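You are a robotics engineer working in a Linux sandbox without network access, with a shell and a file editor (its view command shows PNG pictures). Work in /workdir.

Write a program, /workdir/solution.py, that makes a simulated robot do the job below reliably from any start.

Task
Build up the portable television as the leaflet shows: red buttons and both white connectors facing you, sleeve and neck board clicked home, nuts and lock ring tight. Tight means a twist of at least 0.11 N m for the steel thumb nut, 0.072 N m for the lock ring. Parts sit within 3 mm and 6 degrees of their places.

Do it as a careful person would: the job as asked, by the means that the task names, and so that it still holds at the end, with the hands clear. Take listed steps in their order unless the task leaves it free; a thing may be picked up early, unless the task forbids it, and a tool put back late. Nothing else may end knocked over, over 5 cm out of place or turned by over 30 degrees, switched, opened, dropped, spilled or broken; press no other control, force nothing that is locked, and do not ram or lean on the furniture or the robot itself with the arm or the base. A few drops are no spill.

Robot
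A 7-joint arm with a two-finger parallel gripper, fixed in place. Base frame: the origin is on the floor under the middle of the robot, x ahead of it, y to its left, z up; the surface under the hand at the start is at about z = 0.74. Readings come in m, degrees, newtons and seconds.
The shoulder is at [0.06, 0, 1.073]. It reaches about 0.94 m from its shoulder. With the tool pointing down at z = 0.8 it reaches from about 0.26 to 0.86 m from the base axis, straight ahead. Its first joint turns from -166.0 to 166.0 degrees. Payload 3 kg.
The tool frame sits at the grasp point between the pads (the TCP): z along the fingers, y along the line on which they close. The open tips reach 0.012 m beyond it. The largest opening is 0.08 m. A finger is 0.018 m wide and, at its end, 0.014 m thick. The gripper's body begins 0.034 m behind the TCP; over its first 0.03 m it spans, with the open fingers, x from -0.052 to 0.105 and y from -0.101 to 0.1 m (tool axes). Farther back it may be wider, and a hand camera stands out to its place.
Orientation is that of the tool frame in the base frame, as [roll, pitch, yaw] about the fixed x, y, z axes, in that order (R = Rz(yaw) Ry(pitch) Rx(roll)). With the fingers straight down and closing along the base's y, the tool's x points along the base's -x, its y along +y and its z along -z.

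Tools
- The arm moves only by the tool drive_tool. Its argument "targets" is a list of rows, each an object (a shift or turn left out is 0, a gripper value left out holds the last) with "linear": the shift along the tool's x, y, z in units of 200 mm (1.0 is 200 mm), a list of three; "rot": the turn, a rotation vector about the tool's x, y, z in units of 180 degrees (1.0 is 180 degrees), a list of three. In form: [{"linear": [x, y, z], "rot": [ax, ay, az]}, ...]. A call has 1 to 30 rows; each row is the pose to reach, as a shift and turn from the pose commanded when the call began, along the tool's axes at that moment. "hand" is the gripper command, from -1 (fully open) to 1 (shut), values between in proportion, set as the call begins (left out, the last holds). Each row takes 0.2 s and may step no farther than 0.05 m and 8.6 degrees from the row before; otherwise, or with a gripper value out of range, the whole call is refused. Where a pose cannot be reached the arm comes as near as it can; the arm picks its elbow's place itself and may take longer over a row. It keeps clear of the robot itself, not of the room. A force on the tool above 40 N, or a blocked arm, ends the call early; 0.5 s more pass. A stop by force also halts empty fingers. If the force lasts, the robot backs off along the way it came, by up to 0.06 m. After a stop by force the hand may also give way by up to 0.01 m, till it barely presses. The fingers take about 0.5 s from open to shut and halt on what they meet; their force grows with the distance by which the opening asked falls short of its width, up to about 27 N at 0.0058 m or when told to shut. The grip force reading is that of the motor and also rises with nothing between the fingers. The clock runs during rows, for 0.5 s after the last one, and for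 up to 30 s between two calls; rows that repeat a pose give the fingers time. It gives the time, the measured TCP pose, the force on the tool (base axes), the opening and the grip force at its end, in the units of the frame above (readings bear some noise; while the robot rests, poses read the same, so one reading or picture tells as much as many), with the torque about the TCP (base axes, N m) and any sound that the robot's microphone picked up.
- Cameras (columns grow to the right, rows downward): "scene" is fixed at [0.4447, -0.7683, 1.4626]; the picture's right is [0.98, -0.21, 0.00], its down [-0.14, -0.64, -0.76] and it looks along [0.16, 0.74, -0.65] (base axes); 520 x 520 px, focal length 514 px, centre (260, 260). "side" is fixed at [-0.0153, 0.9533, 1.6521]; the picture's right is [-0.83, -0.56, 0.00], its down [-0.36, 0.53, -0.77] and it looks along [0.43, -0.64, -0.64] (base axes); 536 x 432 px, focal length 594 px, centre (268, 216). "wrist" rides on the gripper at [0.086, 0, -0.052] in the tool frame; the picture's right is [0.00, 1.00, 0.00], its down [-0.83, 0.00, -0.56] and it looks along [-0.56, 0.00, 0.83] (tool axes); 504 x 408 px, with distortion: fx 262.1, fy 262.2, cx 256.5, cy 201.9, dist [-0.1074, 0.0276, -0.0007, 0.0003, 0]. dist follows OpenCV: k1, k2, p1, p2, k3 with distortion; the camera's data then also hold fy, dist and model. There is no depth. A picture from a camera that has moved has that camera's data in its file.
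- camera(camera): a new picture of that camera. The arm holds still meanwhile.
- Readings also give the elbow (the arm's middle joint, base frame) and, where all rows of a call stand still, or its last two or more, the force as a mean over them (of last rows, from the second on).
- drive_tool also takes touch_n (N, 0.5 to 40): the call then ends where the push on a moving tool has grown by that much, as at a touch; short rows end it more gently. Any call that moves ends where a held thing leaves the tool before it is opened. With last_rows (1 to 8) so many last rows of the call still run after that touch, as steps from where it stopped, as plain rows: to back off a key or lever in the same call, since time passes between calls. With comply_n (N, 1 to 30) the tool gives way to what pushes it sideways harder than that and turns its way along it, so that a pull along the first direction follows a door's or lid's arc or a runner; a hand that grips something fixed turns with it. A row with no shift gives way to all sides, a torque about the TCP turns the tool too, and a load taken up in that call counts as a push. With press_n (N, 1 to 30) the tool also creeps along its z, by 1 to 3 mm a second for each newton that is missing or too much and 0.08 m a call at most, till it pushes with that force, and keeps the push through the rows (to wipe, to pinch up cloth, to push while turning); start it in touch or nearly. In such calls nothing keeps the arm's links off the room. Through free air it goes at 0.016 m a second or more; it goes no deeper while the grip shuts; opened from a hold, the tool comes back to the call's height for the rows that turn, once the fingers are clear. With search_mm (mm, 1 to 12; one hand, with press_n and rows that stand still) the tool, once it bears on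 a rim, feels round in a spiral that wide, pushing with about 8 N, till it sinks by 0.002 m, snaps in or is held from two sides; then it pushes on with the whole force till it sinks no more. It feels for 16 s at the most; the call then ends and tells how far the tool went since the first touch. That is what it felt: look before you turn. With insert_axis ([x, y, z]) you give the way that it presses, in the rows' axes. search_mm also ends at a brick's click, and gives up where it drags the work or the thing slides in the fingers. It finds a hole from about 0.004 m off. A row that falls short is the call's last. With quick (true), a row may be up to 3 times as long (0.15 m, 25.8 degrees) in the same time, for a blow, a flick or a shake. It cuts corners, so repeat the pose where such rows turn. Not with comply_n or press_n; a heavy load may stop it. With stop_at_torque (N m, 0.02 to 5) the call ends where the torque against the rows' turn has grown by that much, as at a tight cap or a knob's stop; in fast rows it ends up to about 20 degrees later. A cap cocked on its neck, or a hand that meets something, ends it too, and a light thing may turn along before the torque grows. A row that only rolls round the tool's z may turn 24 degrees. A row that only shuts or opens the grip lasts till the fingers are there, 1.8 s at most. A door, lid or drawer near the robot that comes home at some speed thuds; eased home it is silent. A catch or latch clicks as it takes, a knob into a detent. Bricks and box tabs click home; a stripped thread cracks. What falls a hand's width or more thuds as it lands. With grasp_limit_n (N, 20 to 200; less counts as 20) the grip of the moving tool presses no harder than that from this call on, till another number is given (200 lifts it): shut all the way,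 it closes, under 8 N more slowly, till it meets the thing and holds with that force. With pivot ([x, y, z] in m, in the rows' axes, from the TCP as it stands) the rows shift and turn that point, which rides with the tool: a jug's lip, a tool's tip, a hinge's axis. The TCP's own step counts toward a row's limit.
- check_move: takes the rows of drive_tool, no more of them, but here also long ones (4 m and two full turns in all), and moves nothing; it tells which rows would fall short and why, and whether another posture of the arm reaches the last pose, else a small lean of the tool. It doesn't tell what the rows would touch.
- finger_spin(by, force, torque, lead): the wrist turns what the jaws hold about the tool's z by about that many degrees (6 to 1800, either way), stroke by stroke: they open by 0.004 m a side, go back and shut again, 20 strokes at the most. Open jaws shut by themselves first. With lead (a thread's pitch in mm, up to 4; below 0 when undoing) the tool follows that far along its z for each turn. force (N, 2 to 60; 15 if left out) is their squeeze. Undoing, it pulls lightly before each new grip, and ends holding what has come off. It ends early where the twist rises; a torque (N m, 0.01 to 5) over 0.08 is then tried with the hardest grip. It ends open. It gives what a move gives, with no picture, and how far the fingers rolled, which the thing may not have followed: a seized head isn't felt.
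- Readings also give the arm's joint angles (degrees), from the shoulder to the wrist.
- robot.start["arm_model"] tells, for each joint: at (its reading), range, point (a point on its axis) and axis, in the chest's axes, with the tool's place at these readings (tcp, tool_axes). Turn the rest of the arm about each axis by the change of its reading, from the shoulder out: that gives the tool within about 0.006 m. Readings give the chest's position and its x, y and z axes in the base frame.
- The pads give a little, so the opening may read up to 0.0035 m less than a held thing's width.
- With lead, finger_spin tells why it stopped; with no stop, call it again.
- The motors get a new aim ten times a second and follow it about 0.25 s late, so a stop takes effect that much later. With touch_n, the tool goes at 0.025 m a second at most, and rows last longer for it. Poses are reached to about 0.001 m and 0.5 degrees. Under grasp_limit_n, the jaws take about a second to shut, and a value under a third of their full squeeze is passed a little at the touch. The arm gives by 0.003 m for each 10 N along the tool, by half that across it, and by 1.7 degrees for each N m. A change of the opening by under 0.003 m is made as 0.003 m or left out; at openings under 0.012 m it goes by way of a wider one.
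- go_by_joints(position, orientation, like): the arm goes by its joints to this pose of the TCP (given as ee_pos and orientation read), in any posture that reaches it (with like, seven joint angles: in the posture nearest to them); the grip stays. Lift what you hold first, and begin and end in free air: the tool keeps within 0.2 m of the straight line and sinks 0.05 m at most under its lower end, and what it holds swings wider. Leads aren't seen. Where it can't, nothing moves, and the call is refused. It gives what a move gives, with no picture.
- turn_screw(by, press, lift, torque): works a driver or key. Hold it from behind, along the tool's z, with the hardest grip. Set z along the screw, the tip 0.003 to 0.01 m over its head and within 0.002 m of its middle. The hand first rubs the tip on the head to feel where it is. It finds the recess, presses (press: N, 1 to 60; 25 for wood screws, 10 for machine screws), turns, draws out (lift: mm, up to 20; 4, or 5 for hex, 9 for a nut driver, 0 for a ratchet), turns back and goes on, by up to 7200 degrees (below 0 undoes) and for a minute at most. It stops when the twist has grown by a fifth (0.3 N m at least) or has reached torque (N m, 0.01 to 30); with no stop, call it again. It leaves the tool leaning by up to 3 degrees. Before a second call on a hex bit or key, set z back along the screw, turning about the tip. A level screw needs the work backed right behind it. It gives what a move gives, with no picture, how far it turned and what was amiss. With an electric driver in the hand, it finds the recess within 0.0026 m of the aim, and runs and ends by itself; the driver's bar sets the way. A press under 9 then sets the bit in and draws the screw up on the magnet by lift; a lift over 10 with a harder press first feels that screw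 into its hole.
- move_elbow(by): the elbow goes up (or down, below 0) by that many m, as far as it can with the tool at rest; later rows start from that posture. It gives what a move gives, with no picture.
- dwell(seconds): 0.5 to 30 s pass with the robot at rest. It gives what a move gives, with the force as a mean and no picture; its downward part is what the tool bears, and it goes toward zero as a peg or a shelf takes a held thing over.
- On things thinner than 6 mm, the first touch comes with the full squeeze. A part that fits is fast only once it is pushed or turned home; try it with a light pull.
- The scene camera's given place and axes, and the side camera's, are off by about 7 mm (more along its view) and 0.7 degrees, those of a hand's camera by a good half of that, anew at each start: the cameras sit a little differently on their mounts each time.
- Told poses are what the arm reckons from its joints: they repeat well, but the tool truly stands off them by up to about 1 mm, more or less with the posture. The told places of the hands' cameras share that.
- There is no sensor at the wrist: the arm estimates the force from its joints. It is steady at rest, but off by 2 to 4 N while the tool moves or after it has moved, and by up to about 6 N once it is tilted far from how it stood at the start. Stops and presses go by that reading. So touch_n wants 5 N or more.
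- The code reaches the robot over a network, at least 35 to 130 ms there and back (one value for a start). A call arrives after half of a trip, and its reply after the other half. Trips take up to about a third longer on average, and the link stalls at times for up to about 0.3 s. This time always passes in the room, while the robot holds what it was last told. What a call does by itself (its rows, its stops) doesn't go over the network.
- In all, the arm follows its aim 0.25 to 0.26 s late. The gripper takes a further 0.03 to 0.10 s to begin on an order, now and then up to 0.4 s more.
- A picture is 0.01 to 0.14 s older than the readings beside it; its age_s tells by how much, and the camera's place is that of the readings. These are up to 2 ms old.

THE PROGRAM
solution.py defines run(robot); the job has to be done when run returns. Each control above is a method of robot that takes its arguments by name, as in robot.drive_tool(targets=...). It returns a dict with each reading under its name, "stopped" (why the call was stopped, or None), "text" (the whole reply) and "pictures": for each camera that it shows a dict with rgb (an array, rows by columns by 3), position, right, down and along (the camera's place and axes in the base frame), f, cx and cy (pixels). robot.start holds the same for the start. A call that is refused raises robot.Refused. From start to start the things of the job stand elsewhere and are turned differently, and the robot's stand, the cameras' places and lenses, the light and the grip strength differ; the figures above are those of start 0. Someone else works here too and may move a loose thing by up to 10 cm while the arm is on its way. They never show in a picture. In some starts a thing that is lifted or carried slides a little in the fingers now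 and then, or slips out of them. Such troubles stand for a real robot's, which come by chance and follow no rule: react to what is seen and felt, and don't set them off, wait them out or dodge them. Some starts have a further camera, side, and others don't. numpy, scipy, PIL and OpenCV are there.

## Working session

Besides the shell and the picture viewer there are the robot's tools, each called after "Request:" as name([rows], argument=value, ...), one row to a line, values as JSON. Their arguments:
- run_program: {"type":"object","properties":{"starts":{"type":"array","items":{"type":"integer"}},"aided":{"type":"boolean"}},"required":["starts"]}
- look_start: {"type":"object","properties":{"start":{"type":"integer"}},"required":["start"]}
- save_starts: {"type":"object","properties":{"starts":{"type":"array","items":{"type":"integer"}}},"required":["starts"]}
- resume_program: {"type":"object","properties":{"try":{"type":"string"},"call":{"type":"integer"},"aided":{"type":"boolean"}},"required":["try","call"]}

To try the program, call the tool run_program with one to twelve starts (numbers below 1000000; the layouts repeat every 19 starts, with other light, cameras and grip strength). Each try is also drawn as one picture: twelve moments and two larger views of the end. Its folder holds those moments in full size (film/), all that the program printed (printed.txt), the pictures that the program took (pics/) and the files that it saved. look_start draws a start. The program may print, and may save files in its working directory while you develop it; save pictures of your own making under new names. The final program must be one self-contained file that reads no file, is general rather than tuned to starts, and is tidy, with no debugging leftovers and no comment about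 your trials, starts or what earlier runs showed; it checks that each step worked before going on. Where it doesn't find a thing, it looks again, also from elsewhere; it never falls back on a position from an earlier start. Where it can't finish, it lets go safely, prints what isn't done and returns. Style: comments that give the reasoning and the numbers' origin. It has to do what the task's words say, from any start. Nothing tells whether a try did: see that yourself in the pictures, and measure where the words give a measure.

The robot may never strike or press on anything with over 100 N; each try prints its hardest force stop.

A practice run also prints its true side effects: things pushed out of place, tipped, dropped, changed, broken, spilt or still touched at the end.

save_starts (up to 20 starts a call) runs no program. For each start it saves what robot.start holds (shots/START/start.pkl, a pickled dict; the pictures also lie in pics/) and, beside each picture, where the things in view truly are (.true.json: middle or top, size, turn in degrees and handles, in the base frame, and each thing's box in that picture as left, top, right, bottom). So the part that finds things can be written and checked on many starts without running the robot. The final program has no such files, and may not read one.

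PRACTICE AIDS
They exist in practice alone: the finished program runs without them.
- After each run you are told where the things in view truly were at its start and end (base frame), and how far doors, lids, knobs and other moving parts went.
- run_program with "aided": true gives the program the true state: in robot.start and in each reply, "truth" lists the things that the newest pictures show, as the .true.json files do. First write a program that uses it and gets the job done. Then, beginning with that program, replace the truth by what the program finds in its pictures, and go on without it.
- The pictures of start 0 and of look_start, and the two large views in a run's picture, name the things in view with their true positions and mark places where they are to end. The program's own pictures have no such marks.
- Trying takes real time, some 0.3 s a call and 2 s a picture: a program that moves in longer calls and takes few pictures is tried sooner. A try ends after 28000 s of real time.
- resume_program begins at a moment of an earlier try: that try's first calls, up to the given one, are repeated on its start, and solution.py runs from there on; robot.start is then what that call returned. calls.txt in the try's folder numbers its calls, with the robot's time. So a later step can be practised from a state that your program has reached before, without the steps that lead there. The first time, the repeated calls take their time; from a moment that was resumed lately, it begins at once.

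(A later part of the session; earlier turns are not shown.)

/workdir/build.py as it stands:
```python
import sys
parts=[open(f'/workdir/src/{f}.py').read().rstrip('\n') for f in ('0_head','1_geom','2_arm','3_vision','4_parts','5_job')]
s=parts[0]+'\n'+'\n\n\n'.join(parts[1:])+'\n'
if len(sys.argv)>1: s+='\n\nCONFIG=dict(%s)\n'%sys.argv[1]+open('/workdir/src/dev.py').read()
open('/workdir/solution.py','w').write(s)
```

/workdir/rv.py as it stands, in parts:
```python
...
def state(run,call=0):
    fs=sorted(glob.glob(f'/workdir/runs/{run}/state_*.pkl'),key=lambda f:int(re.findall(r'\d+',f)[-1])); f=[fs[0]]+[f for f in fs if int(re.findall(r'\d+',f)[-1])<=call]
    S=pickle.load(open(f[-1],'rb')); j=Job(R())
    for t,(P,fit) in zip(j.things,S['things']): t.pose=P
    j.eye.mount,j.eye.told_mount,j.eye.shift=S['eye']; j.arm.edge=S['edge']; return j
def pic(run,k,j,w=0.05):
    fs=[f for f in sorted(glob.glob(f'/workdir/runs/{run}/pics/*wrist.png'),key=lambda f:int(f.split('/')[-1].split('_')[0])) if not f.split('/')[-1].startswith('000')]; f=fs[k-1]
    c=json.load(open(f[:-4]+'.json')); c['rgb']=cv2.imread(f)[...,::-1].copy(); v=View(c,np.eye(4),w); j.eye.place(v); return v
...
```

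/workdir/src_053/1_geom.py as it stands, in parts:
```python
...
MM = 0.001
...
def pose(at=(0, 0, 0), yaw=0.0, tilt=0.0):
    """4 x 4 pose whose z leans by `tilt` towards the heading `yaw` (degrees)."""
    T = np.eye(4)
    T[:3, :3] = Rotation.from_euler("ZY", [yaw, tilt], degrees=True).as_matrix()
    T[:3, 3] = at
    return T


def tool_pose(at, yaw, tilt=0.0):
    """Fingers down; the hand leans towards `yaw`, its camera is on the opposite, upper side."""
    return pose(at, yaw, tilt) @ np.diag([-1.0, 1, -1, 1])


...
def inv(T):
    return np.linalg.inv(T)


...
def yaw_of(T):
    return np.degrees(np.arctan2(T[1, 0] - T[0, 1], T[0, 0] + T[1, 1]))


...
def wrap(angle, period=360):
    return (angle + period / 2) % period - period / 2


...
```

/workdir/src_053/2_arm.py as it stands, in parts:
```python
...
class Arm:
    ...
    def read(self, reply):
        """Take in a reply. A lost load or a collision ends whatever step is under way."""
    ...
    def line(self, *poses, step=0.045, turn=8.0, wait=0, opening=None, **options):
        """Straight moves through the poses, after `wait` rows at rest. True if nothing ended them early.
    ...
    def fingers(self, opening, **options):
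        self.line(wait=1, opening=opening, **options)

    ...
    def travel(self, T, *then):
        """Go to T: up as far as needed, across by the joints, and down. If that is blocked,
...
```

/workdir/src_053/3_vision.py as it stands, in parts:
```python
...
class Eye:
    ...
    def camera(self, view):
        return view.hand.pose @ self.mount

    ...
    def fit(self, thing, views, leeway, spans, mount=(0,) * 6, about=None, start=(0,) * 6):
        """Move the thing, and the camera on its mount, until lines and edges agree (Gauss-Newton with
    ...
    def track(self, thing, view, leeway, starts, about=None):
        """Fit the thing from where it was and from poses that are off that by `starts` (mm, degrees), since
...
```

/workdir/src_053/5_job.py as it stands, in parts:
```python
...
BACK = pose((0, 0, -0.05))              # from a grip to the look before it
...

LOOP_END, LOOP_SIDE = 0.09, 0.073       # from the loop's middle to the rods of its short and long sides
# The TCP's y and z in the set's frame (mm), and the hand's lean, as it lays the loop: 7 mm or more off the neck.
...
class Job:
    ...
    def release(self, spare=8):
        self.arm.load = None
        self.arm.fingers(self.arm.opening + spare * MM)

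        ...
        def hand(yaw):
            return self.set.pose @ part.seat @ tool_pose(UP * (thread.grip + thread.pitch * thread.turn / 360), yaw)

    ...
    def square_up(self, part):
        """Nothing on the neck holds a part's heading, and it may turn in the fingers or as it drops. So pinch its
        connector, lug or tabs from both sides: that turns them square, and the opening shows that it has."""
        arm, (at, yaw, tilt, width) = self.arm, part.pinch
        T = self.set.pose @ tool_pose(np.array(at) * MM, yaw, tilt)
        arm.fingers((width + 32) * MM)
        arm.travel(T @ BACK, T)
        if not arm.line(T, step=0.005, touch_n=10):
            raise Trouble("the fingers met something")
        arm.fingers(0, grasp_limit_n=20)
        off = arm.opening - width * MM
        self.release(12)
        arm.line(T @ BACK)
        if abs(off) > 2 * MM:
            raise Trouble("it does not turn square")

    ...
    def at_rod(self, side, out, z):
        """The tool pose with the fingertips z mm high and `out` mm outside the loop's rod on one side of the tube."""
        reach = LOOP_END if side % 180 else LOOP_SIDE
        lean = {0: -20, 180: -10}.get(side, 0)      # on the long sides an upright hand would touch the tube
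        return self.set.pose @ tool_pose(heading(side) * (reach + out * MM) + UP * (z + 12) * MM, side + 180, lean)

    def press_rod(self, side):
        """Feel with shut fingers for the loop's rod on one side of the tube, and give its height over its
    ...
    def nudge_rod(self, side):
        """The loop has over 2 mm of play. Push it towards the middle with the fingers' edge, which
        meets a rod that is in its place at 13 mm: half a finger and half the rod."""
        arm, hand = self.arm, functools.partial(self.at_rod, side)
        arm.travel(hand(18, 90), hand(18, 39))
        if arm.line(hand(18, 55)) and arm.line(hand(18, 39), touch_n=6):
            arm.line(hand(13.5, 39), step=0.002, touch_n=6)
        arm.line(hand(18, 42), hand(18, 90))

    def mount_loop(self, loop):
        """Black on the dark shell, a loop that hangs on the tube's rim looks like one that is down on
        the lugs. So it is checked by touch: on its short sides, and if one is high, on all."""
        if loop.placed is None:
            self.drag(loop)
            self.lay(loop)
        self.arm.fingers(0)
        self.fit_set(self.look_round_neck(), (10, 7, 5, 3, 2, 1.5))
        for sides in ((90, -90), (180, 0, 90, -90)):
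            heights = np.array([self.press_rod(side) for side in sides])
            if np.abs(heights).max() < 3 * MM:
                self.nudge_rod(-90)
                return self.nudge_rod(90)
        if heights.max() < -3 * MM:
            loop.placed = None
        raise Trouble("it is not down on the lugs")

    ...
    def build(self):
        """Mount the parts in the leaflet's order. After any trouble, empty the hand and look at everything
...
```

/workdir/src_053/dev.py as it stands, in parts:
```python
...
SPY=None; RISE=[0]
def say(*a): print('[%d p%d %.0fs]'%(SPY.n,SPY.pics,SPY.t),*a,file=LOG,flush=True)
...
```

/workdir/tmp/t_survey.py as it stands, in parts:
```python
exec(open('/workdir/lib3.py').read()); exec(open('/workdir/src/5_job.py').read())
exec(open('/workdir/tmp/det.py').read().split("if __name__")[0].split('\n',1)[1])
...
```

View /workdir/tmp/o.png

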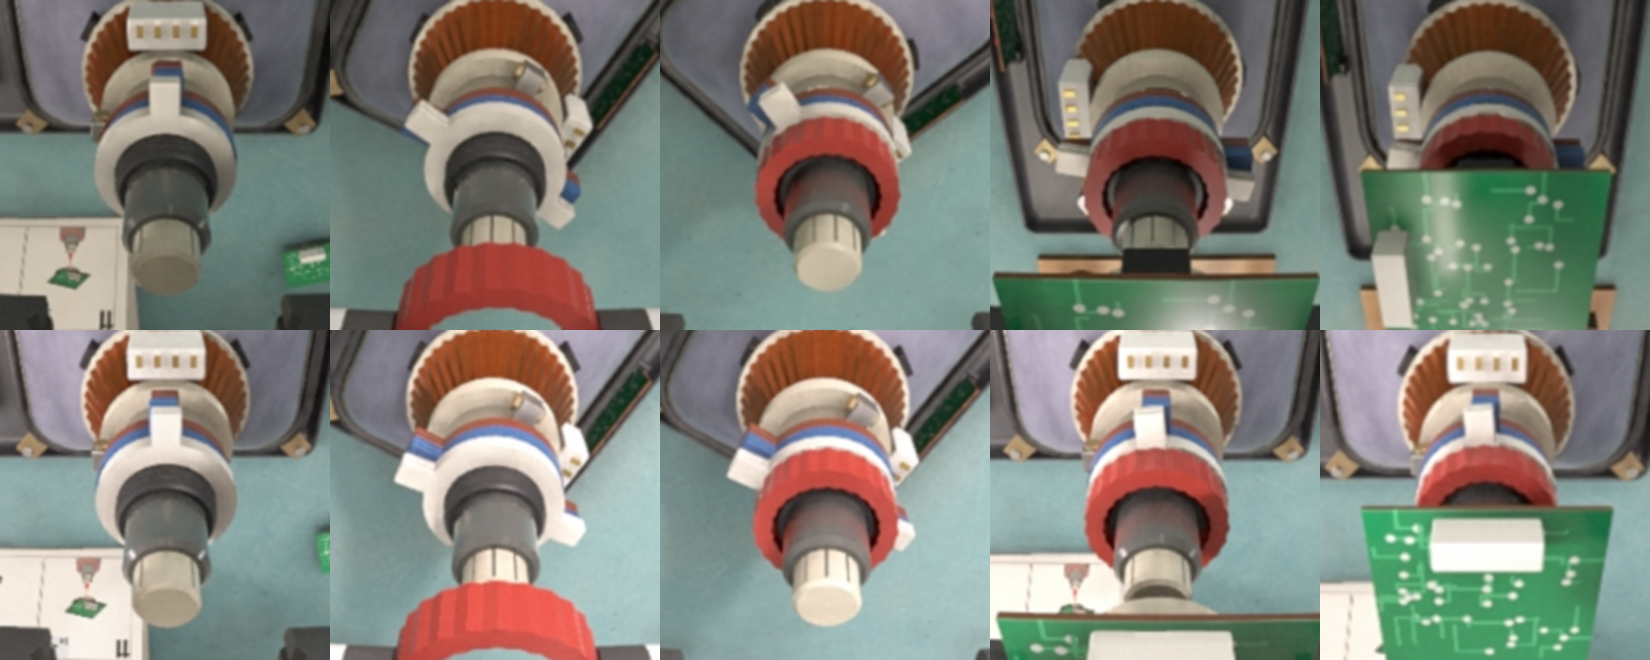

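```bash
cd /workdir && cat > tmp/a4.py <<'EOF'
exec(open('/workdir/rv.py').read())
for run in sorted(os.path.basename(r) for r in glob.glob('/workdir/runs/05[13]_*')):
    L=open(f'/workdir/runs/{run}/log.txt').read().split('\n')
    def p_of(pat,last=True):
        l=[x for x in L if pat in x]
        return l and (int(l[-1].split()[0][1:]),int(l[-1].split()[1][1:]))
    a=p_of('> square_up white'); c=p_of('fit lock ring'); b=p_of('track lock ring')
    if not a or not c: continue
    j=state(run,c[0]); out=[]
    for stage,(call,k) in enumerate((a,b,c)):
        for q in j.parts[:14]: q.pose=j.set.pose@q.seat
        j.parts[14].pose=j.set.pose@j.parts[14].seat if stage==2 else None
        v=pic(run,k,j,0.047 if stage!=1 else 0.039); r=j.parts[13]; seat=r.pose; res=[]
        for t in (-12,-6,0,6,12):
            r.pose=seat; s=j.eye.fit(r,[v],(.5,.5,.3,0,0,8),(3,2,1.5),start=(0,0,0,0,0,t)); res.append((s,yaw_of(inv(seat)@r.pose)))
        out.append('%5.1f (%.2f)'%max(res)[::-1])
    calls=[l.split() for l in open(f'/workdir/runs/{run}/calls.txt') if l[0].isdigit()]
    sp=['%.0f'%(float(calls[i][1])-float(calls[i-1][1])) for i in range(b[0],c[0]) if calls[i][3]=='finger_spin']
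    print(run,*out,sp,[x for x in L if 'finger_spin' in x][-1].split("']")[-1])
EOF
python3 tmp/a4.py
```

```text
051_start199999   0.1 (0.59)   1.0 (0.54)  -1.2 (0.33) ['7', '14']  [624.5  18.2 951.3] [-0.3 -0.5  0.1]
051_start200001   0.2 (0.62)   0.6 (0.56)  -4.4 (0.33) ['7', '14']  [625.1  20.3 951.2] [-0.1 -1.5 -1.2]
051_start200002   0.7 (0.60)   1.1 (0.52)  -1.7 (0.34) ['7', '13']  [624.2  20.6 951.3] [-0.5 -0.6 -1.1]
051_start200005   1.0 (0.57)   0.5 (0.54)  -2.1 (0.36) ['7', '14']  [624.9 -79.9 951.4] [ 0.8 -0.2  0.4]
051_start200006   0.8 (0.59)   0.2 (0.54)  -1.4 (0.31) ['7', '14']  [625.3  20.7 951.5] [-0.6 -0.3  1.7]
051_start200010   0.3 (0.59)   0.9 (0.54)   1.5 (0.35) ['7', '13']  [624.9  19.4 950.8] [-1.   2.3 -0.1]
051_start200012  -0.3 (0.57)   0.2 (0.54)  -1.4 (0.31) ['7', '14']  [625.6  19.8 950.9] [-0.3  0.   1.2]
051_start200014   0.2 (0.63)  -0.4 (0.54)  -1.7 (0.28) ['7', '13']  [624.8  20.3 951.9] [ 0.5  0.5 -0.8]
051_start200022   0.1 (0.64)  -0.2 (0.54)  -2.1 (0.35) ['7', '14']  [624.7 -80.7 951. ] [-0.7 -0.9  1.1]
051_start200026  -0.3 (0.60)  -2.5 (0.55)  -2.5 (0.35) ['7', '14']  [624.9  19.9 950.8] [-1.7 -0.6 -0.6]
051_start200028   0.2 (0.61)  -0.2 (0.53)  -1.8 (0.29) ['7', '14']  [626.7 -78.8 950.5] [ 1.7  1.1 -2.4]
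053_start299991   0.4 (0.65) -10.4 (0.53)   3.5 (0.27) ['7', '14']  [624.7  68.8 951.7] [-0.6 -0.6 -0.3]
053_start299992   0.6 (0.62)  -0.1 (0.51)  -0.7 (0.25) ['7', '14']  [625.7  19.5 950.9] [ 0.  -0.6 -1.6]
053_start299993   0.2 (0.55)   0.2 (0.54)  -2.2 (0.36) ['7', '13']  [624.2 -78.6 950. ] [-0.6 -1.1 -2.7]
053_start299994   0.3 (0.66)   1.0 (0.52)  -4.8 (0.29) ['7', '13']  [625.1 119.4 951. ] [-1.5  0.7  1.2]
053_start299995  -0.6 (0.63)   0.8 (0.51)  -2.2 (0.34) ['7', '14']  [624.7  19.4 951.1] [-1.2  0.2 -2.6]
053_start299996   1.2 (0.63)  -0.1 (0.50)  -1.5 (0.21) ['6', '14']  [625.   20.3 951.7] [-0.9  1.2  0.6]
053_start299997   0.6 (0.62)  -1.0 (0.50)  -2.9 (0.29) ['7', '14']  [624.6 -81.5 950.3] [-0.4  0.1  0.1]
053_start300000   0.2 (0.63)   0.1 (0.52)   2.6 (0.29) ['6', '13']  [625.6 -81.  950.8] [-1.1 -0.9 -1.3]
053_start300001   0.4 (0.64)   5.1 (0.53)   3.5 (0.35) ['7', '13']  [625.4 -79.6 950.9] [-0.2 -0.3 -0.7]
053_start300004   0.3 (0.60)   0.5 (0.53)  -1.8 (0.38) ['7', '13']  [625.   19.9 951. ] [-0.9 -0.2  0.2]
053_start300005  -1.1 (0.58)   0.1 (0.55)  -1.9 (0.34) ['7', '13']  [625.2  18.1 950.9] [ 0.7 -0.3 -0.2]
053_start300008   0.3 (0.60)  -0.1 (0.49)  -1.8 (0.35) ['7', '13']  [624.9  19.2 951.1] [-1.5  0.7 -0.3]
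```

```bash
cd /workdir; grep -h "fit .* ring 1" runs/049_start192[01]/log.txt runs/050_start192[12]/log.txt | grep -v lock | cut -c1-150; cat > tmp/a5.py <<'EOF'
exec(open('/workdir/rv.py').read())
for run in sys.argv[1:]:
    L=open(f'/workdir/runs/{run}/log.txt').read().split('\n'); out=[]
    ls=[x for x in L if re.search(r'fit (brown|blue|white) ring 1',x)]
    if len(ls)!=6: continue
    for k,l in enumerate(ls):
        call,p=int(l.split()[0][1:]),int(l.split()[1][1:])
        j=state(run,call)
        for q in j.parts[:9+k]: q.pose=j.set.pose@q.seat
        v=pic(run,p,j,0.049); r=j.parts[8+k]; seat=r.pose
        s=j.eye.track(r,v,(1,1,1,0,0,4),[(0,0,0,0,0,t) for t in (-24,-16,-8,8,16,24)])
        tr=re.findall(r'yaw (\S+)',l)
        out.append('%5.1f(%.2f)%s'%(yaw_of(inv(seat)@r.pose),s,'/'+tr[0] if tr else ''))
    print(run,*out)
EOF
python3 tmp/a5.py $(ls runs | grep -E "^0(49|53)_")
```

```text
[167 p30 261s]   fit brown ring 1 0.45 [ 0.3 -0.6  0.3 -0.  -0.4  0.1] true [-0.1  0.2  0.5] yaw 1 tilt 0
[188 p33 290s]   fit brown ring 1 0.40 [ 0.5 -0.3  0.2  0.   0.7 -1.2] true [-0.1  0.2  0.5] yaw -15 tilt 0
[209 p36 316s]   fit blue ring 1 0.42 [ 0.4  0.   0.  -0.   0.3  1.9] true [-0.1  0.2  0.5] yaw -7 tilt 0
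[230 p39 345s]   fit blue ring 1 0.42 [ 0.6 -0.3 -0.1 -0.3  0.7 -2.1] true [-0.1  0.2  0.5] yaw -8 tilt 0
[251 p42 373s]   fit white ring 1 0.51 [ 0.2  0.1  0.3 -0.9  0.2 -4.7] true [-0.1  0.2 -0.5] yaw 15 tilt 0
[272 p45 401s]   fit white ring 1 0.39 [ 0.2  0.3  0.9 -0.  -2.2  2. ] true [-0.1  0.2 -0.5] yaw -14 tilt 0
[149 p29 233s]   fit brown ring 1 0.50 [ 0.2  0.1  0.5  0.1 -0.3 -0.6] true [0.1 0.6 0.5] yaw 0 tilt 0
[170 p32 261s]   fit brown ring 1 0.48 [ 0.1  0.3  0.1  0.1  0.1 -1.6] true [0.1 0.6 0.5] yaw -15 tilt 0
[191 p35 286s]   fit blue ring 1 0.45 [ 0.4  0.2  0.3  0.   0.6 -0.9] true [0.1 0.6 0.5] yaw 15 tilt 0
[212 p38 311s]   fit blue ring 1 0.50 [-0.2  0.2 -0.3  0.2  0.2 -2.4] true [-0.9  0.6  0.5] yaw -8 tilt 0
[233 p41 337s]   fit white ring 1 0.56 [ 0.   0.1  0.3 -0.4  0.4 -4.3] true [ 0.1  0.6 -0.5] yaw 15 tilt 0
[254 p44 362s]   fit white ring 1 0.51 [-0.1  0.2 -0.4 -0.   0.4  1.5] true [ 0.1  0.6 -0.5] yaw -15 tilt 0
049_start1920   0.1(0.48)/1  -1.1(0.43)/-15  -6.5(0.51)/-7  -7.7(0.53)/-8  14.8(0.54)/15 -13.8(0.51)/-14
049_start1921  -0.5(0.53)/0  -1.6(0.52)/-15  14.7(0.56)/15  -7.4(0.58)/-8  -4.4(0.58)/15 -14.2(0.59)/-15
049_start1922  -0.7(0.51)/-0  -1.3(0.50)/-15  14.4(0.53)/15  -7.2(0.60)/-8  14.8(0.58)/15 -13.9(0.56)/-15
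049_start1923  -0.4(0.51)/-0  -0.3(0.49)/-15  15.0(0.51)/15  -7.7(0.58)/-8  14.6(0.59)/15 -14.4(0.56)/-15
053_start299991  -0.5(0.50)   0.8(0.52)   0.3(0.56)   0.1(0.59)   0.2(0.61)   0.4(0.68)
053_start299992   0.1(0.51)   0.0(0.53)   0.3(0.56)   0.5(0.58)   0.4(0.58)   0.5(0.65)
053_start299993  -0.2(0.49)  -0.1(0.51)   0.2(0.51)   0.8(0.58)   0.4(0.53)   0.2(0.58)
053_start299994  -0.9(0.51)  -0.7(0.51)   0.8(0.55)   0.9(0.60)   0.2(0.66)   0.3(0.69)
053_start299995  -1.1(0.48)  -0.9(0.53) -18.2(0.49)   0.7(0.56)  -0.4(0.58)  -0.6(0.66)
053_start299996  -0.7(0.49)  -0.8(0.51)   0.6(0.51)   0.7(0.57)  -0.4(0.59)   1.2(0.66)
053_start299997  -0.4(0.48)  -0.4(0.53)   0.2(0.52)   0.4(0.56)  -0.0(0.56)   0.5(0.65)
053_start300000  -1.2(0.50)   0.5(0.53)   0.4(0.57)  -0.2(0.59)  -0.6(0.63)   0.1(0.66)
053_start300001  -0.4(0.52)  -0.5(0.57)   0.5(0.54)   0.3(0.62)   0.1(0.61)   0.3(0.68)
053_start300004  -0.2(0.54)   0.1(0.55)   0.5(0.56)   0.5(0.56)   0.4(0.61)   0.3(0.63)
053_start300005  -0.3(0.50)  -0.2(0.55)   0.5(0.53)   1.0(0.54)   0.5(0.57)  -1.1(0.62)
053_start300008  -1.0(0.50)  -0.9(0.46)  -1.7(0.49)  -0.1(0.53)   0.3(0.54)   0.3(0.62)
```

```bash
cd /workdir && cat > tmp/x.py <<'EOF'
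def main(job):
    sq=job.square_up; job.square_up=lambda p: None
    job.build(); arm=job.arm; rng=np.random.default_rng(int(job.set.pose[0,3]*1e6)%1000)
    def yaws():
        SPY.camera(camera='wrist')
        L=sorted((t for t in SPY.truth if t['name'] in('purity ring','four-pole ring','six-pole ring')),key=lambda t:t['foot_top_z'][0])
        return [int(round(wrap(t['yaw']+90,180))) for t in L]
    for n in range(42):
        var='ABC'[n%3]; z=200.5 if var=='B' else 189.5; d=rng.uniform(-.8,.8,3)
        T=job.set.pose@tool_pose((np.array((-32.5,0,z))+d)*MM,0,-3)
        arm.fingers(0.04)
        if n==0: arm.travel(T@BACK,T)
        arm.line(T,step=0.02)
        if var=='C': arm.fingers(0.0085)
        else: arm.fingers(0,grasp_limit_n=20)
        w=arm.opening/MM; a=yaws()
        job.release(12); b=yaws(); arm.line(T@BACK)
        say('PINCH',var,d,'w %.1f'%w,a,b)
EOF
python3 build.py "only=[7,8,9,10,11,12,13],exp='/workdir/tmp/x.py'"
```

```text
(no output)
```

Request:
run_program(starts=[299991,300001], aided=true)

```text
start 299991: the program ran to its end; ended at 539 s after 477 calls; force stops 0; side effects: none; picture: runs/054_start299991/film.png
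truly, at the start (base frame, m): oval speaker middle [0.758, 0.3, 0.754], turned -81.0 degrees; button board middle [0.711, -0.22, 0.768], turned -90.0 degrees; degaussing loop middle [0.551, 0.368, 0.744], turned 49.0 degrees; deflection yoke middle [0.737, 0.441, 0.766], turned 73.0 degrees; yoke clamp middle [0.773, -0.203, 0.745], turned -97.0 degrees; purity ring middle [0.635, -0.26, 0.761], turned -90.0 degrees; purity ring middle [0.555, -0.19, 0.761], turned -90.0 degrees; four-pole ring middle [0.555, -0.33, 0.761], turned -90.0 degrees; four-pole ring middle [0.635, -0.19, 0.761], turned -90.0 degrees; six-pole ring middle [0.555, -0.26, 0.761], turned -90.0 degrees; six-pole ring middle [0.635, -0.33, 0.761], turned -90.0 degrees; steel thumb nut middle [0.757, 0.03, 0.748], turned 20.0 degrees; steel thumb nut middle [0.754, 0.179, 0.748], turned 60.0 degrees; magnet sleeve middle [0.763, -0.267, 0.755], turned 172.0 degrees; lock ring middle [0.559, -0.402, 0.745], turned -115.0 degrees; neck board middle [0.868, 0.206, 0.751], turned -75.0 degrees
truly, at the end (base frame, m): oval speaker middle [0.758, 0.3, 0.754], turned -81.0 degrees; button board middle [0.711, -0.22, 0.768], turned -90.0 degrees; degaussing loop middle [0.551, 0.368, 0.744], turned 49.0 degrees; deflection yoke middle [0.737, 0.441, 0.766], turned 73.0 degrees; yoke clamp middle [0.773, -0.203, 0.745], turned -97.0 degrees; purity ring middle [0.625, 0.07, 0.919], turned -91.0 degrees; purity ring middle [0.625, 0.07, 0.922], turned -91.0 degrees; four-pole ring middle [0.625, 0.07, 0.928], turned -91.0 degrees; four-pole ring middle [0.625, 0.07, 0.925], turned -91.0 degrees; six-pole ring middle [0.625, 0.07, 0.933], turned -91.0 degrees; six-pole ring middle [0.625, 0.07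, 0.931], turned -91.0 degrees; steel thumb nut middle [0.757, 0.03, 0.748], turned 20.0 degrees; steel thumb nut middle [0.754, 0.179, 0.748], turned 60.0 degrees; magnet sleeve middle [0.625, 0.07, 0.929], turned -98.0 degrees; lock ring middle [0.559, -0.402, 0.745], turned -115.0 degrees; neck board middle [0.868, 0.206, 0.751], turned -75.0 degrees
end 538 s, 119 pictures

start 300001: the program ran to its end; ended at 548 s after 493 calls; force stops 0; side effects: none; picture: runs/054_start300001/film.png
truly, at the start (base frame, m): oval speaker middle [0.715, 0.2, 0.754], turned 64.0 degrees; button board middle [0.711, -0.37, 0.768], turned -90.0 degrees; degaussing loop middle [0.493, 0.205, 0.744], turned 48.0 degrees; deflection yoke middle [0.894, 0.205, 0.766], turned -105.0 degrees; yoke clamp middle [0.777, -0.322, 0.745], turned -65.0 degrees; purity ring middle [0.635, -0.41, 0.761], turned -90.0 degrees; purity ring middle [0.555, -0.34, 0.761], turned -90.0 degrees; four-pole ring middle [0.555, -0.48, 0.761], turned -90.0 degrees; four-pole ring middle [0.635, -0.34, 0.761], turned -90.0 degrees; six-pole ring middle [0.555, -0.41, 0.761], turned -90.0 degrees; six-pole ring middle [0.635, -0.48, 0.761], turned -90.0 degrees; steel thumb nut middle [0.493, -0.372, 0.748], turned -171.0 degrees; steel thumb nut middle [0.787, -0.032, 0.748], turned 44.0 degrees; magnet sleeve middle [0.763, -0.42, 0.755], turned 57.0 degrees; lock ring middle [0.56, -0.546, 0.745], turned 105.0 degrees; neck board middle [0.82, 0.085, 0.751], turned -72.0 degrees
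truly, at the end (base frame, m): oval speaker middle [0.715, 0.2, 0.754], turned 64.0 degrees; button board middle [0.711, -0.37, 0.768], turned -90.0 degrees; degaussing loop middle [0.493, 0.205, 0.744], turned 48.0 degrees; deflection yoke middle [0.894, 0.205, 0.766], turned -105.0 degrees; yoke clamp middle [0.777, -0.322, 0.745], turned -65.0 degrees; purity ring middle [0.625, -0.079, 0.919], turned -90.0 degrees; purity ring middle [0.625, -0.079, 0.922], turned -90.0 degrees; four-pole ring middle [0.625, -0.079, 0.925], turned -90.0 degrees; four-pole ring middle [0.625, -0.079, 0.928], turned -90.0 degrees; six-pole ring middle [0.625, -0.08, 0.933], turned -91.0 degrees; six-pole ring middle [0.625, -0.08, 0.931], turned -91.0 degrees; steel thumb nut middle [0.493, -0.372, 0.748], turned -171.0 degrees; steel thumb nut middle [0.787, -0.032, 0.748], turned 44.0 degrees; magnet sleeve middle [0.625, -0.08, 0.929], turned -77.0 degrees; lock ring middle [0.56, -0.546, 0.745], turned 105.0 degrees; neck board middle [0.82, 0.085, 0.751], turned -72.0 degrees
end 548 s, 120 pictures
```

```bash
cd /workdir; for v in A B C; do grep -h "PINCH $v" runs/054*/log.txt | sed 's/.*PINCH//; s/, /,/g' | paste - - | cut -c1-190; done
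```

```text
 A [ 0.2 -0.3  0.4] w 7.9 [1,1,1,1,1,0] [1,1,1,1,1,1]	 A [0.2 0.5 0.5] w 7.9 [-1,-1,0,0,0,0] [-1,-1,0,0,0,0]
 A [ 0.2  0.6 -0.4] w 7.9 [0,0,0,0,0,0] [0,0,0,0,0,0]	 A [ 0.5  0.7 -0.7] w 7.9 [-1,-1,-1,-1,-1,-1] [-1,0,0,-1,-1,-1]
 A [-0.6  0.5 -0.5] w 7.9 [0,0,0,0,0,0] [0,0,0,0,0,0]	 A [ 0.1  0.7 -0.3] w 7.9 [-1,0,0,0,0,-1] [-1,0,0,0,0,-1]
 A [-0.5 -0.7 -0.4] w 7.9 [1,1,1,1,1,2] [1,1,1,1,1,2]	 A [-0.   0.1  0.5] w 7.9 [0,0,0,0,0,0] [0,0,0,0,0,0]
 A [ 0.6 -0.2 -0. ] w 7.9 [0,0,0,-1,-1,-1] [0,0,0,-1,-1,-1]	 A [ 0.5  0.1 -0.1] w 7.9 [0,0,0,0,0,0] [0,0,0,0,0,0]
 A [ 0.4 -0.3 -0.7] w 7.9 [0,0,0,0,0,0] [0,0,0,0,0,0]	 A [-0.8 -0.6  0.6] w 7.9 [0,0,0,0,0,0] [0,0,0,0,0,0]
 A [0.4 0.8 0.7] w 7.9 [-1,-1,-1,-1,-1,-1] [-1,-1,-1,-1,-1,-1]	 A [ 0.2  0.4 -0.4] w 7.9 [-1,-1,-1,-1,-1,-1] [-1,-1,-1,-1,-3,-5]
 A [-0.2  0.3  0.4] w 7.8 [-1,-1,-1,-1,-1,-1] [-1,-1,-1,-1,-1,-1]	 A [-0.  -0.2 -0.7] w 7.8 [1,1,0,0,0,0] [1,1,1,0,0,0]
 A [0.3 0.2 0.4] w 7.8 [0,0,0,0,0,-1] [0,0,0,0,0,0]	 A [-0.4  0.1 -0.3] w 7.8 [0,0,0,0,0,0] [0,0,0,0,0,0]
 A [-0.7  0.1  0.3] w 7.8 [0,0,0,0,0,0] [0,-1,-1,-1,-1,-1]	 A [0.  0.4 0.6] w 7.8 [0,0,0,0,0,0] [0,0,0,0,0,0]
 A [ 0.6 -0.2 -0.5] w 7.8 [0,0,0,0,0,0] [0,0,0,0,0,0]	 A [-0.7  0.5  0. ] w 7.8 [-1,-1,-1,-1,-1,-1] [-1,-1,-1,-1,-1,-1]
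 A [0.2 0.2 0.3] w 7.8 [0,0,0,0,0,0] [0,0,0,0,0,0]	 A [-0.5  0.6  0.7] w 7.8 [-1,-1,-1,-1,-1,-1] [-1,-1,-1,-1,-1,-1]
 A [-0.6 -0.2  0.5] w 7.8 [1,1,0,0,0,0] [1,1,0,0,0,0]	 A [-0.6  0.1 -0.1] w 7.8 [-1,-1,-1,-1,-1,0] [-2,-2,-2,-2,-3,-4]
 A [0.5 0.3 0.5] w 7.8 [0,0,0,0,0,0] [0,0,0,0,0,0]	 A [ 0.3  0.2 -0.3] w 7.8 [0,0,0,0,0,0] [0,0,0,0,-4,-4]
 B [-0.2  0.6  0. ] w 7.6 [1,1,1,0,0,-1] [1,1,1,0,0,0]	 B [ 0.6 -0.6  0.4] w 7.3 [1,1,1,1,1,1] [1,1,1,1,1,1]
 B [-0.7  0.6 -0.7] w 7.6 [-1,-1,-1,-1,-1,-1] [-1,-1,-1,-1,-1,-1]	 B [0.6 0.1 0.2] w 7.6 [1,1,1,1,1,1] [1,1,1,1,1,5]
 B [-0.1  0.6  0.6] w 7.3 [-1,0,-1,-1,0,0] [-1,0,-1,-1,0,0]	 B [-0.5  0.7 -0.2] w 7.6 [-1,0,0,0,0,-1] [-1,0,0,0,0,0]
 B [-0.7  0.1 -0.3] w 7.6 [-1,-1,-1,-1,-1,0] [-1,-1,-1,-1,-1,0]	 B [-0.6 -0.1 -0.5] w 7.6 [0,0,0,0,0,0] [0,0,0,0,0,0]
 B [-0.2 -0.4 -0.2] w 7.6 [0,0,0,0,0,0] [0,0,0,0,0,0]	 B [-0.3 -0.4  0.5] w 7.3 [0,0,0,1,1,0] [0,0,0,1,0,0]
 B [ 0.5 -0.5 -0.2] w 7.6 [0,0,0,1,1,1] [0,0,0,1,1,1]	 B [-0.5 -0.7 -0.6] w 7.6 [0,0,0,0,0,0] [0,0,0,0,0,0]
 B [-0.2  0.3  0. ] w 7.6 [-1,-1,-1,-1,-1,-1] [-1,-1,-1,-1,-1,-1]	 B [-0.1 -0.3  0.2] w 7.6 [0,0,0,0,0,0] [0,0,0,0,0,0]
 B [ 0.6  0.6 -0.7] w 7.4 [-1,-1,-1,-1,-1,-1] [-1,-1,-1,-1,-1,-1]	 B [-0.2 -0.6 -0. ] w 7.8 [0,0,0,0,0,0] [0,0,0,0,0,0]
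 B [-0.   0.4 -0.3] w 7.4 [0,0,0,-1,-1,-1] [0,0,0,-1,-1,-1]	 B [-0.3 -0.1  0. ] w 7.4 [0,0,0,0,0,0] [0,0,0,0,0,0]
 B [-0.6 -0.7 -0.4] w 7.4 [0,-1,-1,1,1,1] [0,-1,-1,1,1,1]	 B [ 0.2  0.7 -0.7] w 7.4 [0,0,0,0,0,0] [0,0,0,0,0,0]
 B [ 0.8  0.4 -0.3] w 7.4 [0,0,0,-1,-1,-1] [0,0,0,-1,-1,-1]	 B [0.5 0.8 0. ] w 7.4 [-1,-1,-1,-1,-1,-1] [-1,-1,-1,-1,-1,-1]
 B [-0.5  0.2  0.5] w 7.4 [0,0,0,0,0,0] [0,0,0,0,0,0]	 B [ 0.5  0.4 -0.2] w 7.8 [0,0,0,-1,-1,-1] [0,0,0,-1,-1,-1]
 B [0.4 0.2 0.6] w 7.4 [1,1,1,0,0,0] [1,1,1,0,0,0]	 B [-0.2  0.3 -0.4] w 7.4 [-1,-1,-1,-1,-1,-1] [-1,-1,-1,-1,-1,-1]
 B [ 0.2 -0.2 -0.4] w 7.8 [0,0,0,0,0,0] [0,0,0,0,0,0]	 B [-0.1  0.2 -0.6] w 7.4 [0,0,0,0,-1,-1] [0,0,0,0,-1,-1]
 C [ 0.4 -0.1 -0.5] w 9.6 [1,1,1,0,0,0] [1,1,1,0,0,0]	 C [ 0.1 -0.4 -0.4] w 8.3 [0,0,0,0,0,0] [0,0,0,0,0,0]
 C [ 0.5 -0.7 -0.8] w 9.6 [0,0,0,0,0,0] [0,0,0,0,0,0]	 C [ 0.7  0.8 -0.5] w 9.6 [0,0,0,0,0,0] [0,0,0,0,0,0]
 C [-0.4 -0.4  0.3] w 10.6 [-1,0,-1,-1,0,0] [0,0,0,0,0,0]	 C [ 0.6 -0.1 -0.2] w 9.2 [0,0,0,0,0,0] [0,0,0,0,0,0]
 C [-0.3  0.7 -0.7] w 11.2 [-1,-1,-1,-1,-1,0] [-1,-1,-1,-1,-1,-1]	 C [ 0.6 -0.4 -0.5] w 9.6 [0,0,0,0,0,0] [0,0,0,0,0,0]
 C [-0.2  0.5 -0.5] w 9.2 [0,0,0,0,0,0] [0,0,0,0,0,0]	 C [ 0.2 -0.3  0.4] w 10.9 [0,0,0,1,0,0] [0,0,0,0,0,0]
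 C [ 0.7 -0.8 -0.4] w 9.2 [1,1,1,1,1,1] [1,1,1,1,1,1]	 C [-0.2 -0.8  0.5] w 9.6 [0,0,0,0,0,0] [0,0,0,0,0,0]
 C [ 0.6 -0.5  0. ] w 9.2 [1,1,1,1,1,1] [1,1,1,1,1,1]	 C [-0.1  0.2  0.3] w 11.2 [0,0,0,0,0,0] [-1,-1,-1,-1,-1,-1]
 C [0.1 0.1 0.1] w 8.6 [0,0,0,0,0,0] [0,0,0,0,0,0]	 C [ 0.2  0.4 -0.4] w 11.7 [0,0,0,0,0,0] [-1,-1,-1,-1,-1,-2]
 C [-0.4  0.4  0.7] w 8.2 [0,0,0,0,0,0] [0,0,0,0,0,0]	 C [0.8 0.7 0.1] w 11.7 [0,0,0,0,0,0] [0,0,0,0,0,0]
 C [ 0.5  0.2 -0.6] w 11.7 [0,-1,-1,1,1,1] [0,0,0,0,0,0]	 C [-0.7 -0.4  0.5] w 11.7 [0,0,0,0,0,0] [0,0,0,0,0,0]
 C [-0.8  0.1  0.2] w 9.4 [0,0,0,-1,-1,-1] [0,0,0,-1,-1,-1]	 C [ 0.4 -0.7  0.7] w 8.6 [1,1,1,1,1,1] [1,1,1,1,1,1]
 C [-0.8  0.4 -0.3] w 9.0 [0,0,0,0,0,0] [0,0,0,0,0,0]	 C [-0.4  0.3  0.4] w 9.4 [0,0,0,-1,-1,-1] [0,0,0,-1,-1,-1]
 C [ 0.2  0.4 -0.2] w 9.0 [-1,-1,-1,-1,-1,-1] [-1,-1,-1,-1,-1,-1]	 C [-0.3  0.4  0.2] w 9.4 [-1,-1,-1,-1,-1,-1] [-1,-1,-1,-1,-1,-1]
 C [-0.7  0.   0.7] w 9.4 [0,0,0,0,0,0] [0,0,0,0,0,0]	 C [ 0.5  0.7 -0.2] w 9.4 [0,0,0,0,-1,-1] [0,0,0,0,-1,-1]
```

```bash
cd /workdir; python3 - <<'EOF'
def sub(f,a,b):
    s=open(f).read(); assert s.count(a)==1,(f,a,s.count(a)); open(f,'w').write(s.replace(a,b))
J='src/5_job.py'
sub(J,'''        off = arm.opening - width * MM
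        self.release(12)
''','''        off = arm.opening - width * MM
        self.release(12)
        arm.line(wait=5, opening=(width + 1) * MM)      # easing a squeeze can flick a light part; this sweeps it back
        self.release(12)
''')
sub(J,'''LOOP_END, LOOP_SIDE = 0.09, 0.073       # from the loop's middle to the rods of its short and long sides''',
'''LOOP_END, LOOP_SIDE = 0.09, 0.073       # from the loop's middle to the rods of its short and long sides''')
sub(J,'''        reach = LOOP_END if side % 180 else LOOP_SIDE
        lean = {0: -20, 180: -10}.get(side, 0)      # on the long sides an upright hand would touch the tube
''','''        lean = {0: -20, 180: -10}.get(side, 0)      # on the long sides an upright hand would touch the tube
        reach = LOOP_SIDE + 2 * MM if lean else LOOP_END        # leaning fingertips stand farther in than the TCP
''')
sub(J,'''np.array([self.press_rod(side) for side in sides])''','''np.array([self.press_rod(side) for side in sides][-2:])''')
sub(J,'''So it is checked by touch: on its short sides, and if one is high, on all."""''','''So its short sides are checked by touch; if one is high, all sides are pressed first."""''')
EOF
cat > tmp/x.py <<'EOF'
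def main(job):
    job.build(); arm=job.arm
    def yaws():
        SPY.camera(camera='wrist')
        L=sorted((t for t in SPY.truth if t['name'] in('purity ring','four-pole ring','six-pole ring')),key=lambda t:t['foot_top_z'][0])
        return [int(round(wrap(t['yaw']+90,180))) for t in L]
    f0=arm.line
    def line(*a,**k):
        r=f0(*a,**k)
        if k.get('wait')==5: say('   sweep w %.1f'%(arm.opening/MM))
        return r
    arm.line=line
    for n in range(25):
        job.square_up(job.parts[13]); say('PINCH',yaws())
def main0(job): pass
_m=main
def main(job):
    ml=job.mount_loop
    def mount_loop(loop):
        ml(loop)
        for s in (180,0,180,0): job.press_rod(s)
    job.mount_loop=mount_loop
    _m(job)
EOF
python3 build.py "only=[4,5,6,7,8,9,10,11,12,13],exp='/workdir/tmp/x.py'"
```

```text
(no output)
```

Request:
run_program(starts=[299991,300004], aided=true)

```text
start 299991: the program ran to its end; ended at 855 s after 583 calls; force stops 0; side effects: none; picture: runs/055_start299991/film.png
truly, at the start (base frame, m): oval speaker middle [0.758, 0.3, 0.754], turned -81.0 degrees; button board middle [0.711, -0.22, 0.768], turned -90.0 degrees; degaussing loop middle [0.551, 0.368, 0.744], turned 49.0 degrees; deflection yoke middle [0.737, 0.441, 0.766], turned 73.0 degrees; yoke clamp middle [0.773, -0.203, 0.745], turned -97.0 degrees; purity ring middle [0.635, -0.26, 0.761], turned -90.0 degrees; purity ring middle [0.555, -0.19, 0.761], turned -90.0 degrees; four-pole ring middle [0.555, -0.33, 0.761], turned -90.0 degrees; four-pole ring middle [0.635, -0.19, 0.761], turned -90.0 degrees; six-pole ring middle [0.555, -0.26, 0.761], turned -90.0 degrees; six-pole ring middle [0.635, -0.33, 0.761], turned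 -90.0 degrees; steel thumb nut middle [0.757, 0.03, 0.748], turned 20.0 degrees; steel thumb nut middle [0.754, 0.179, 0.748], turned 60.0 degrees; magnet sleeve middle [0.763, -0.267, 0.755], turned 172.0 degrees; lock ring middle [0.559, -0.402, 0.745], turned -115.0 degrees; neck board middle [0.868, 0.206, 0.751], turned -75.0 degrees
truly, at the end (base frame, m): oval speaker middle [0.758, 0.3, 0.754], turned -81.0 degrees; button board middle [0.711, -0.22, 0.768], turned -90.0 degrees; degaussing loop middle [0.625, 0.069, 0.784], turned -90.0 degrees; deflection yoke middle [0.625, 0.07, 0.888], turned -90.0 degrees; yoke clamp middle [0.625, 0.066, 0.907], turned -91.0 degrees; purity ring middle [0.626, 0.07, 0.919], turned -90.0 degrees; purity ring middle [0.626, 0.07, 0.922], turned -90.0 degrees; four-pole ring middle [0.626, 0.07, 0.928], turned -90.0 degrees; four-pole ring middle [0.626, 0.07, 0.925], turned -90.0 degrees; six-pole ring middle [0.625, 0.07, 0.933], turned -91.0 degrees; six-pole ring middle [0.624, 0.07, 0.931], turned -90.0 degrees; steel thumb nut middle [0.757, 0.03, 0.748], turned 20.0 degrees; steel thumb nut middle [0.754, 0.179, 0.748], turned 60.0 degrees; magnet sleeve middle [0.625, 0.07, 0.929], turned -98.0 degrees; lock ring middle [0.559, -0.402, 0.745], turned -115.0 degrees; neck board middle [0.868, 0.206, 0.751], turned -75.0 degrees
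end 854 s, 73 pictures

start 300004: the program ran to its end; ended at 838 s after 585 calls; force stops 0; side effects: none; picture: runs/055_start300004/film.png
truly, at the start (base frame, m): oval speaker middle [0.751, 0.256, 0.754], turned 86.0 degrees; button board middle [0.711, -0.27, 0.768], turned -90.0 degrees; degaussing loop middle [0.515, 0.309, 0.744], turned 104.0 degrees; deflection yoke middle [0.753, 0.406, 0.766], turned -61.0 degrees; yoke clamp middle [0.36, -0.25, 0.745], turned -103.0 degrees; purity ring middle [0.635, -0.31, 0.761], turned -90.0 degrees; purity ring middle [0.555, -0.24, 0.761], turned -90.0 degrees; four-pole ring middle [0.555, -0.38, 0.761], turned -90.0 degrees; four-pole ring middle [0.635, -0.24, 0.761], turned -90.0 degrees; six-pole ring middle [0.555, -0.31, 0.761], turned -90.0 degrees; six-pole ring middle [0.635, -0.38, 0.761], turned -90.0 degrees; steel thumb nut middle [0.443, 0.021, 0.748], turned -56.0 degrees; steel thumb nut middle [0.755, -0.141, 0.748], turned 69.0 degrees; magnet sleeve middle [0.815, -0.441, 0.755], turned 159.0 degrees; lock ring middle [0.434, -0.399, 0.745], turned 92.0 degrees; neck board middle [0.907, 0.126, 0.751], turned 142.0 degrees
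truly, at the end (base frame, m): oval speaker middle [0.751, 0.256, 0.754], turned 86.0 degrees; button board middle [0.711, -0.27, 0.768], turned -90.0 degrees; degaussing loop middle [0.626, 0.02, 0.784], turned 90.0 degrees; deflection yoke middle [0.625, 0.02, 0.888], turned -90.0 degrees; yoke clamp middle [0.625, 0.017, 0.907], turned -90.0 degrees; purity ring middle [0.625, 0.02, 0.919], turned -90.0 degrees; purity ring middle [0.625, 0.02, 0.922], turned -90.0 degrees; four-pole ring middle [0.625, 0.02, 0.928], turned -90.0 degrees; four-pole ring middle [0.625, 0.02, 0.925], turned -90.0 degrees; six-pole ring middle [0.625, 0.02, 0.933], turned -90.0 degrees; six-pole ring middle [0.625, 0.02, 0.931], turned -90.0 degrees; steel thumb nut middle [0.443, 0.021, 0.748], turned -56.0 degrees; steel thumb nut middle [0.755, -0.141, 0.748], turned 69.0 degrees; magnet sleeve middle [0.625, 0.02, 0.929], turned 114.0 degrees; lock ring middle [0.434, -0.399, 0.745], turned 92.0 degrees; neck board middle [0.907, 0.126, 0.751], turned 142.0 degrees
end 837 s, 73 pictures
```

```bash
cd /workdir; for r in runs/055*; do grep -h "PINCH" $r/log.txt | sed 's/.*PINCH//; s/, /,/g' | tr -d '\n'; echo; grep -h sweep $r/log.txt | awk '{printf "%s ",$NF}'; echo; grep -h "< rod" $r/log.txt | awk '{printf "%s:%s ",$(NF-1),$NF}'; echo; done
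```

```text
 [0,0,-1,-1,-1,-1] [0,0,0,0,0,0] [-1,-1,0,0,0,0] [0,0,0,0,0,0] [-2,-2,-2,-2,-2,-2] [0,0,0,0,0,0] [0,0,0,0,0,0] [0,0,0,0,0,0] [0,0,0,0,0,0] [0,0,0,0,0,1] [0,0,0,0,0,0] [1,1,1,1,1,1] [1,1,1,1,1,1] [1,1,1,1,1,1] [0,0,0,0,0,0] [0,0,0,1,1,1] [0,0,0,0,0,0] [0,0,0,0,0,0] [0,0,0,0,0,0] [0,0,0,0,0,0] [0,0,0,0,0,0] [0,0,0,0,0,0] [0,0,0,0,0,0] [0,0,0,0,0,0] [0,0,0,0,0,-1]
9.9 9.9 8.9 9.9 9.6 8.3 9.9 8.9 8.3 9.6 8.3 8.9 9.9 8.3 9.9 9.6 9.6 8.9 9.6 9.6 9.6 9.9 8.3 8.3 8.9 
90:0.1 -90:0.5 180:-0.8 0:-2.0 180:-1.1 0:-1.6 
 [0,0,0,0,0,0] [0,0,0,0,0,0] [0,0,0,0,0,0] [0,0,0,-1,0,0] [0,0,0,0,0,0] [0,0,0,0,0,0] [0,0,0,0,0,0] [0,0,0,0,0,0] [0,0,0,0,0,0] [0,0,0,0,0,0] [0,0,1,1,0,0] [0,0,0,0,0,-1] [0,0,0,0,0,0] [0,0,0,0,0,0] [0,0,0,0,0,0] [0,0,0,0,0,0] [0,-1,-1,-1,-1,-1] [0,0,0,0,0,0] [0,0,0,0,0,0] [0,0,0,0,0,0] [0,0,0,0,0,0] [0,0,0,0,0,0] [0,0,0,0,0,0] [0,0,0,0,0,0] [0,0,0,0,0,0]
8.5 10.0 9.7 9.7 9.7 8.6 9.7 9.6 8.5 9.7 9.9 8.5 9.6 9.6 10.0 9.7 9.7 9.6 9.7 10.0 9.7 8.5 8.5 8.5 8.5 
90:0.0 -90:0.1 180:-1.0 0:-2.0 180:-0.9 0:-1.9 
```

```bash
cd /workdir && python3 - <<'EOF'
def sub(f,a,b):
    s=open(f).read(); assert s.count(a)==1,(f,a,s.count(a)); open(f,'w').write(s.replace(a,b))
J='src/5_job.py'
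sub(J,"hand(13.5, 39)","hand(12.8, 39)")
sub(J,"meets a rod that is in its place at 13 mm: half a finger and half the rod.","meets a rod that is in its place at just under 13 mm: half a finger and half the rod.")
EOF
python3 -c "print(399988%19)"; python3 build.py "x=1"; rm -rf src_056; cp -r src src_056
```

```text
0
```

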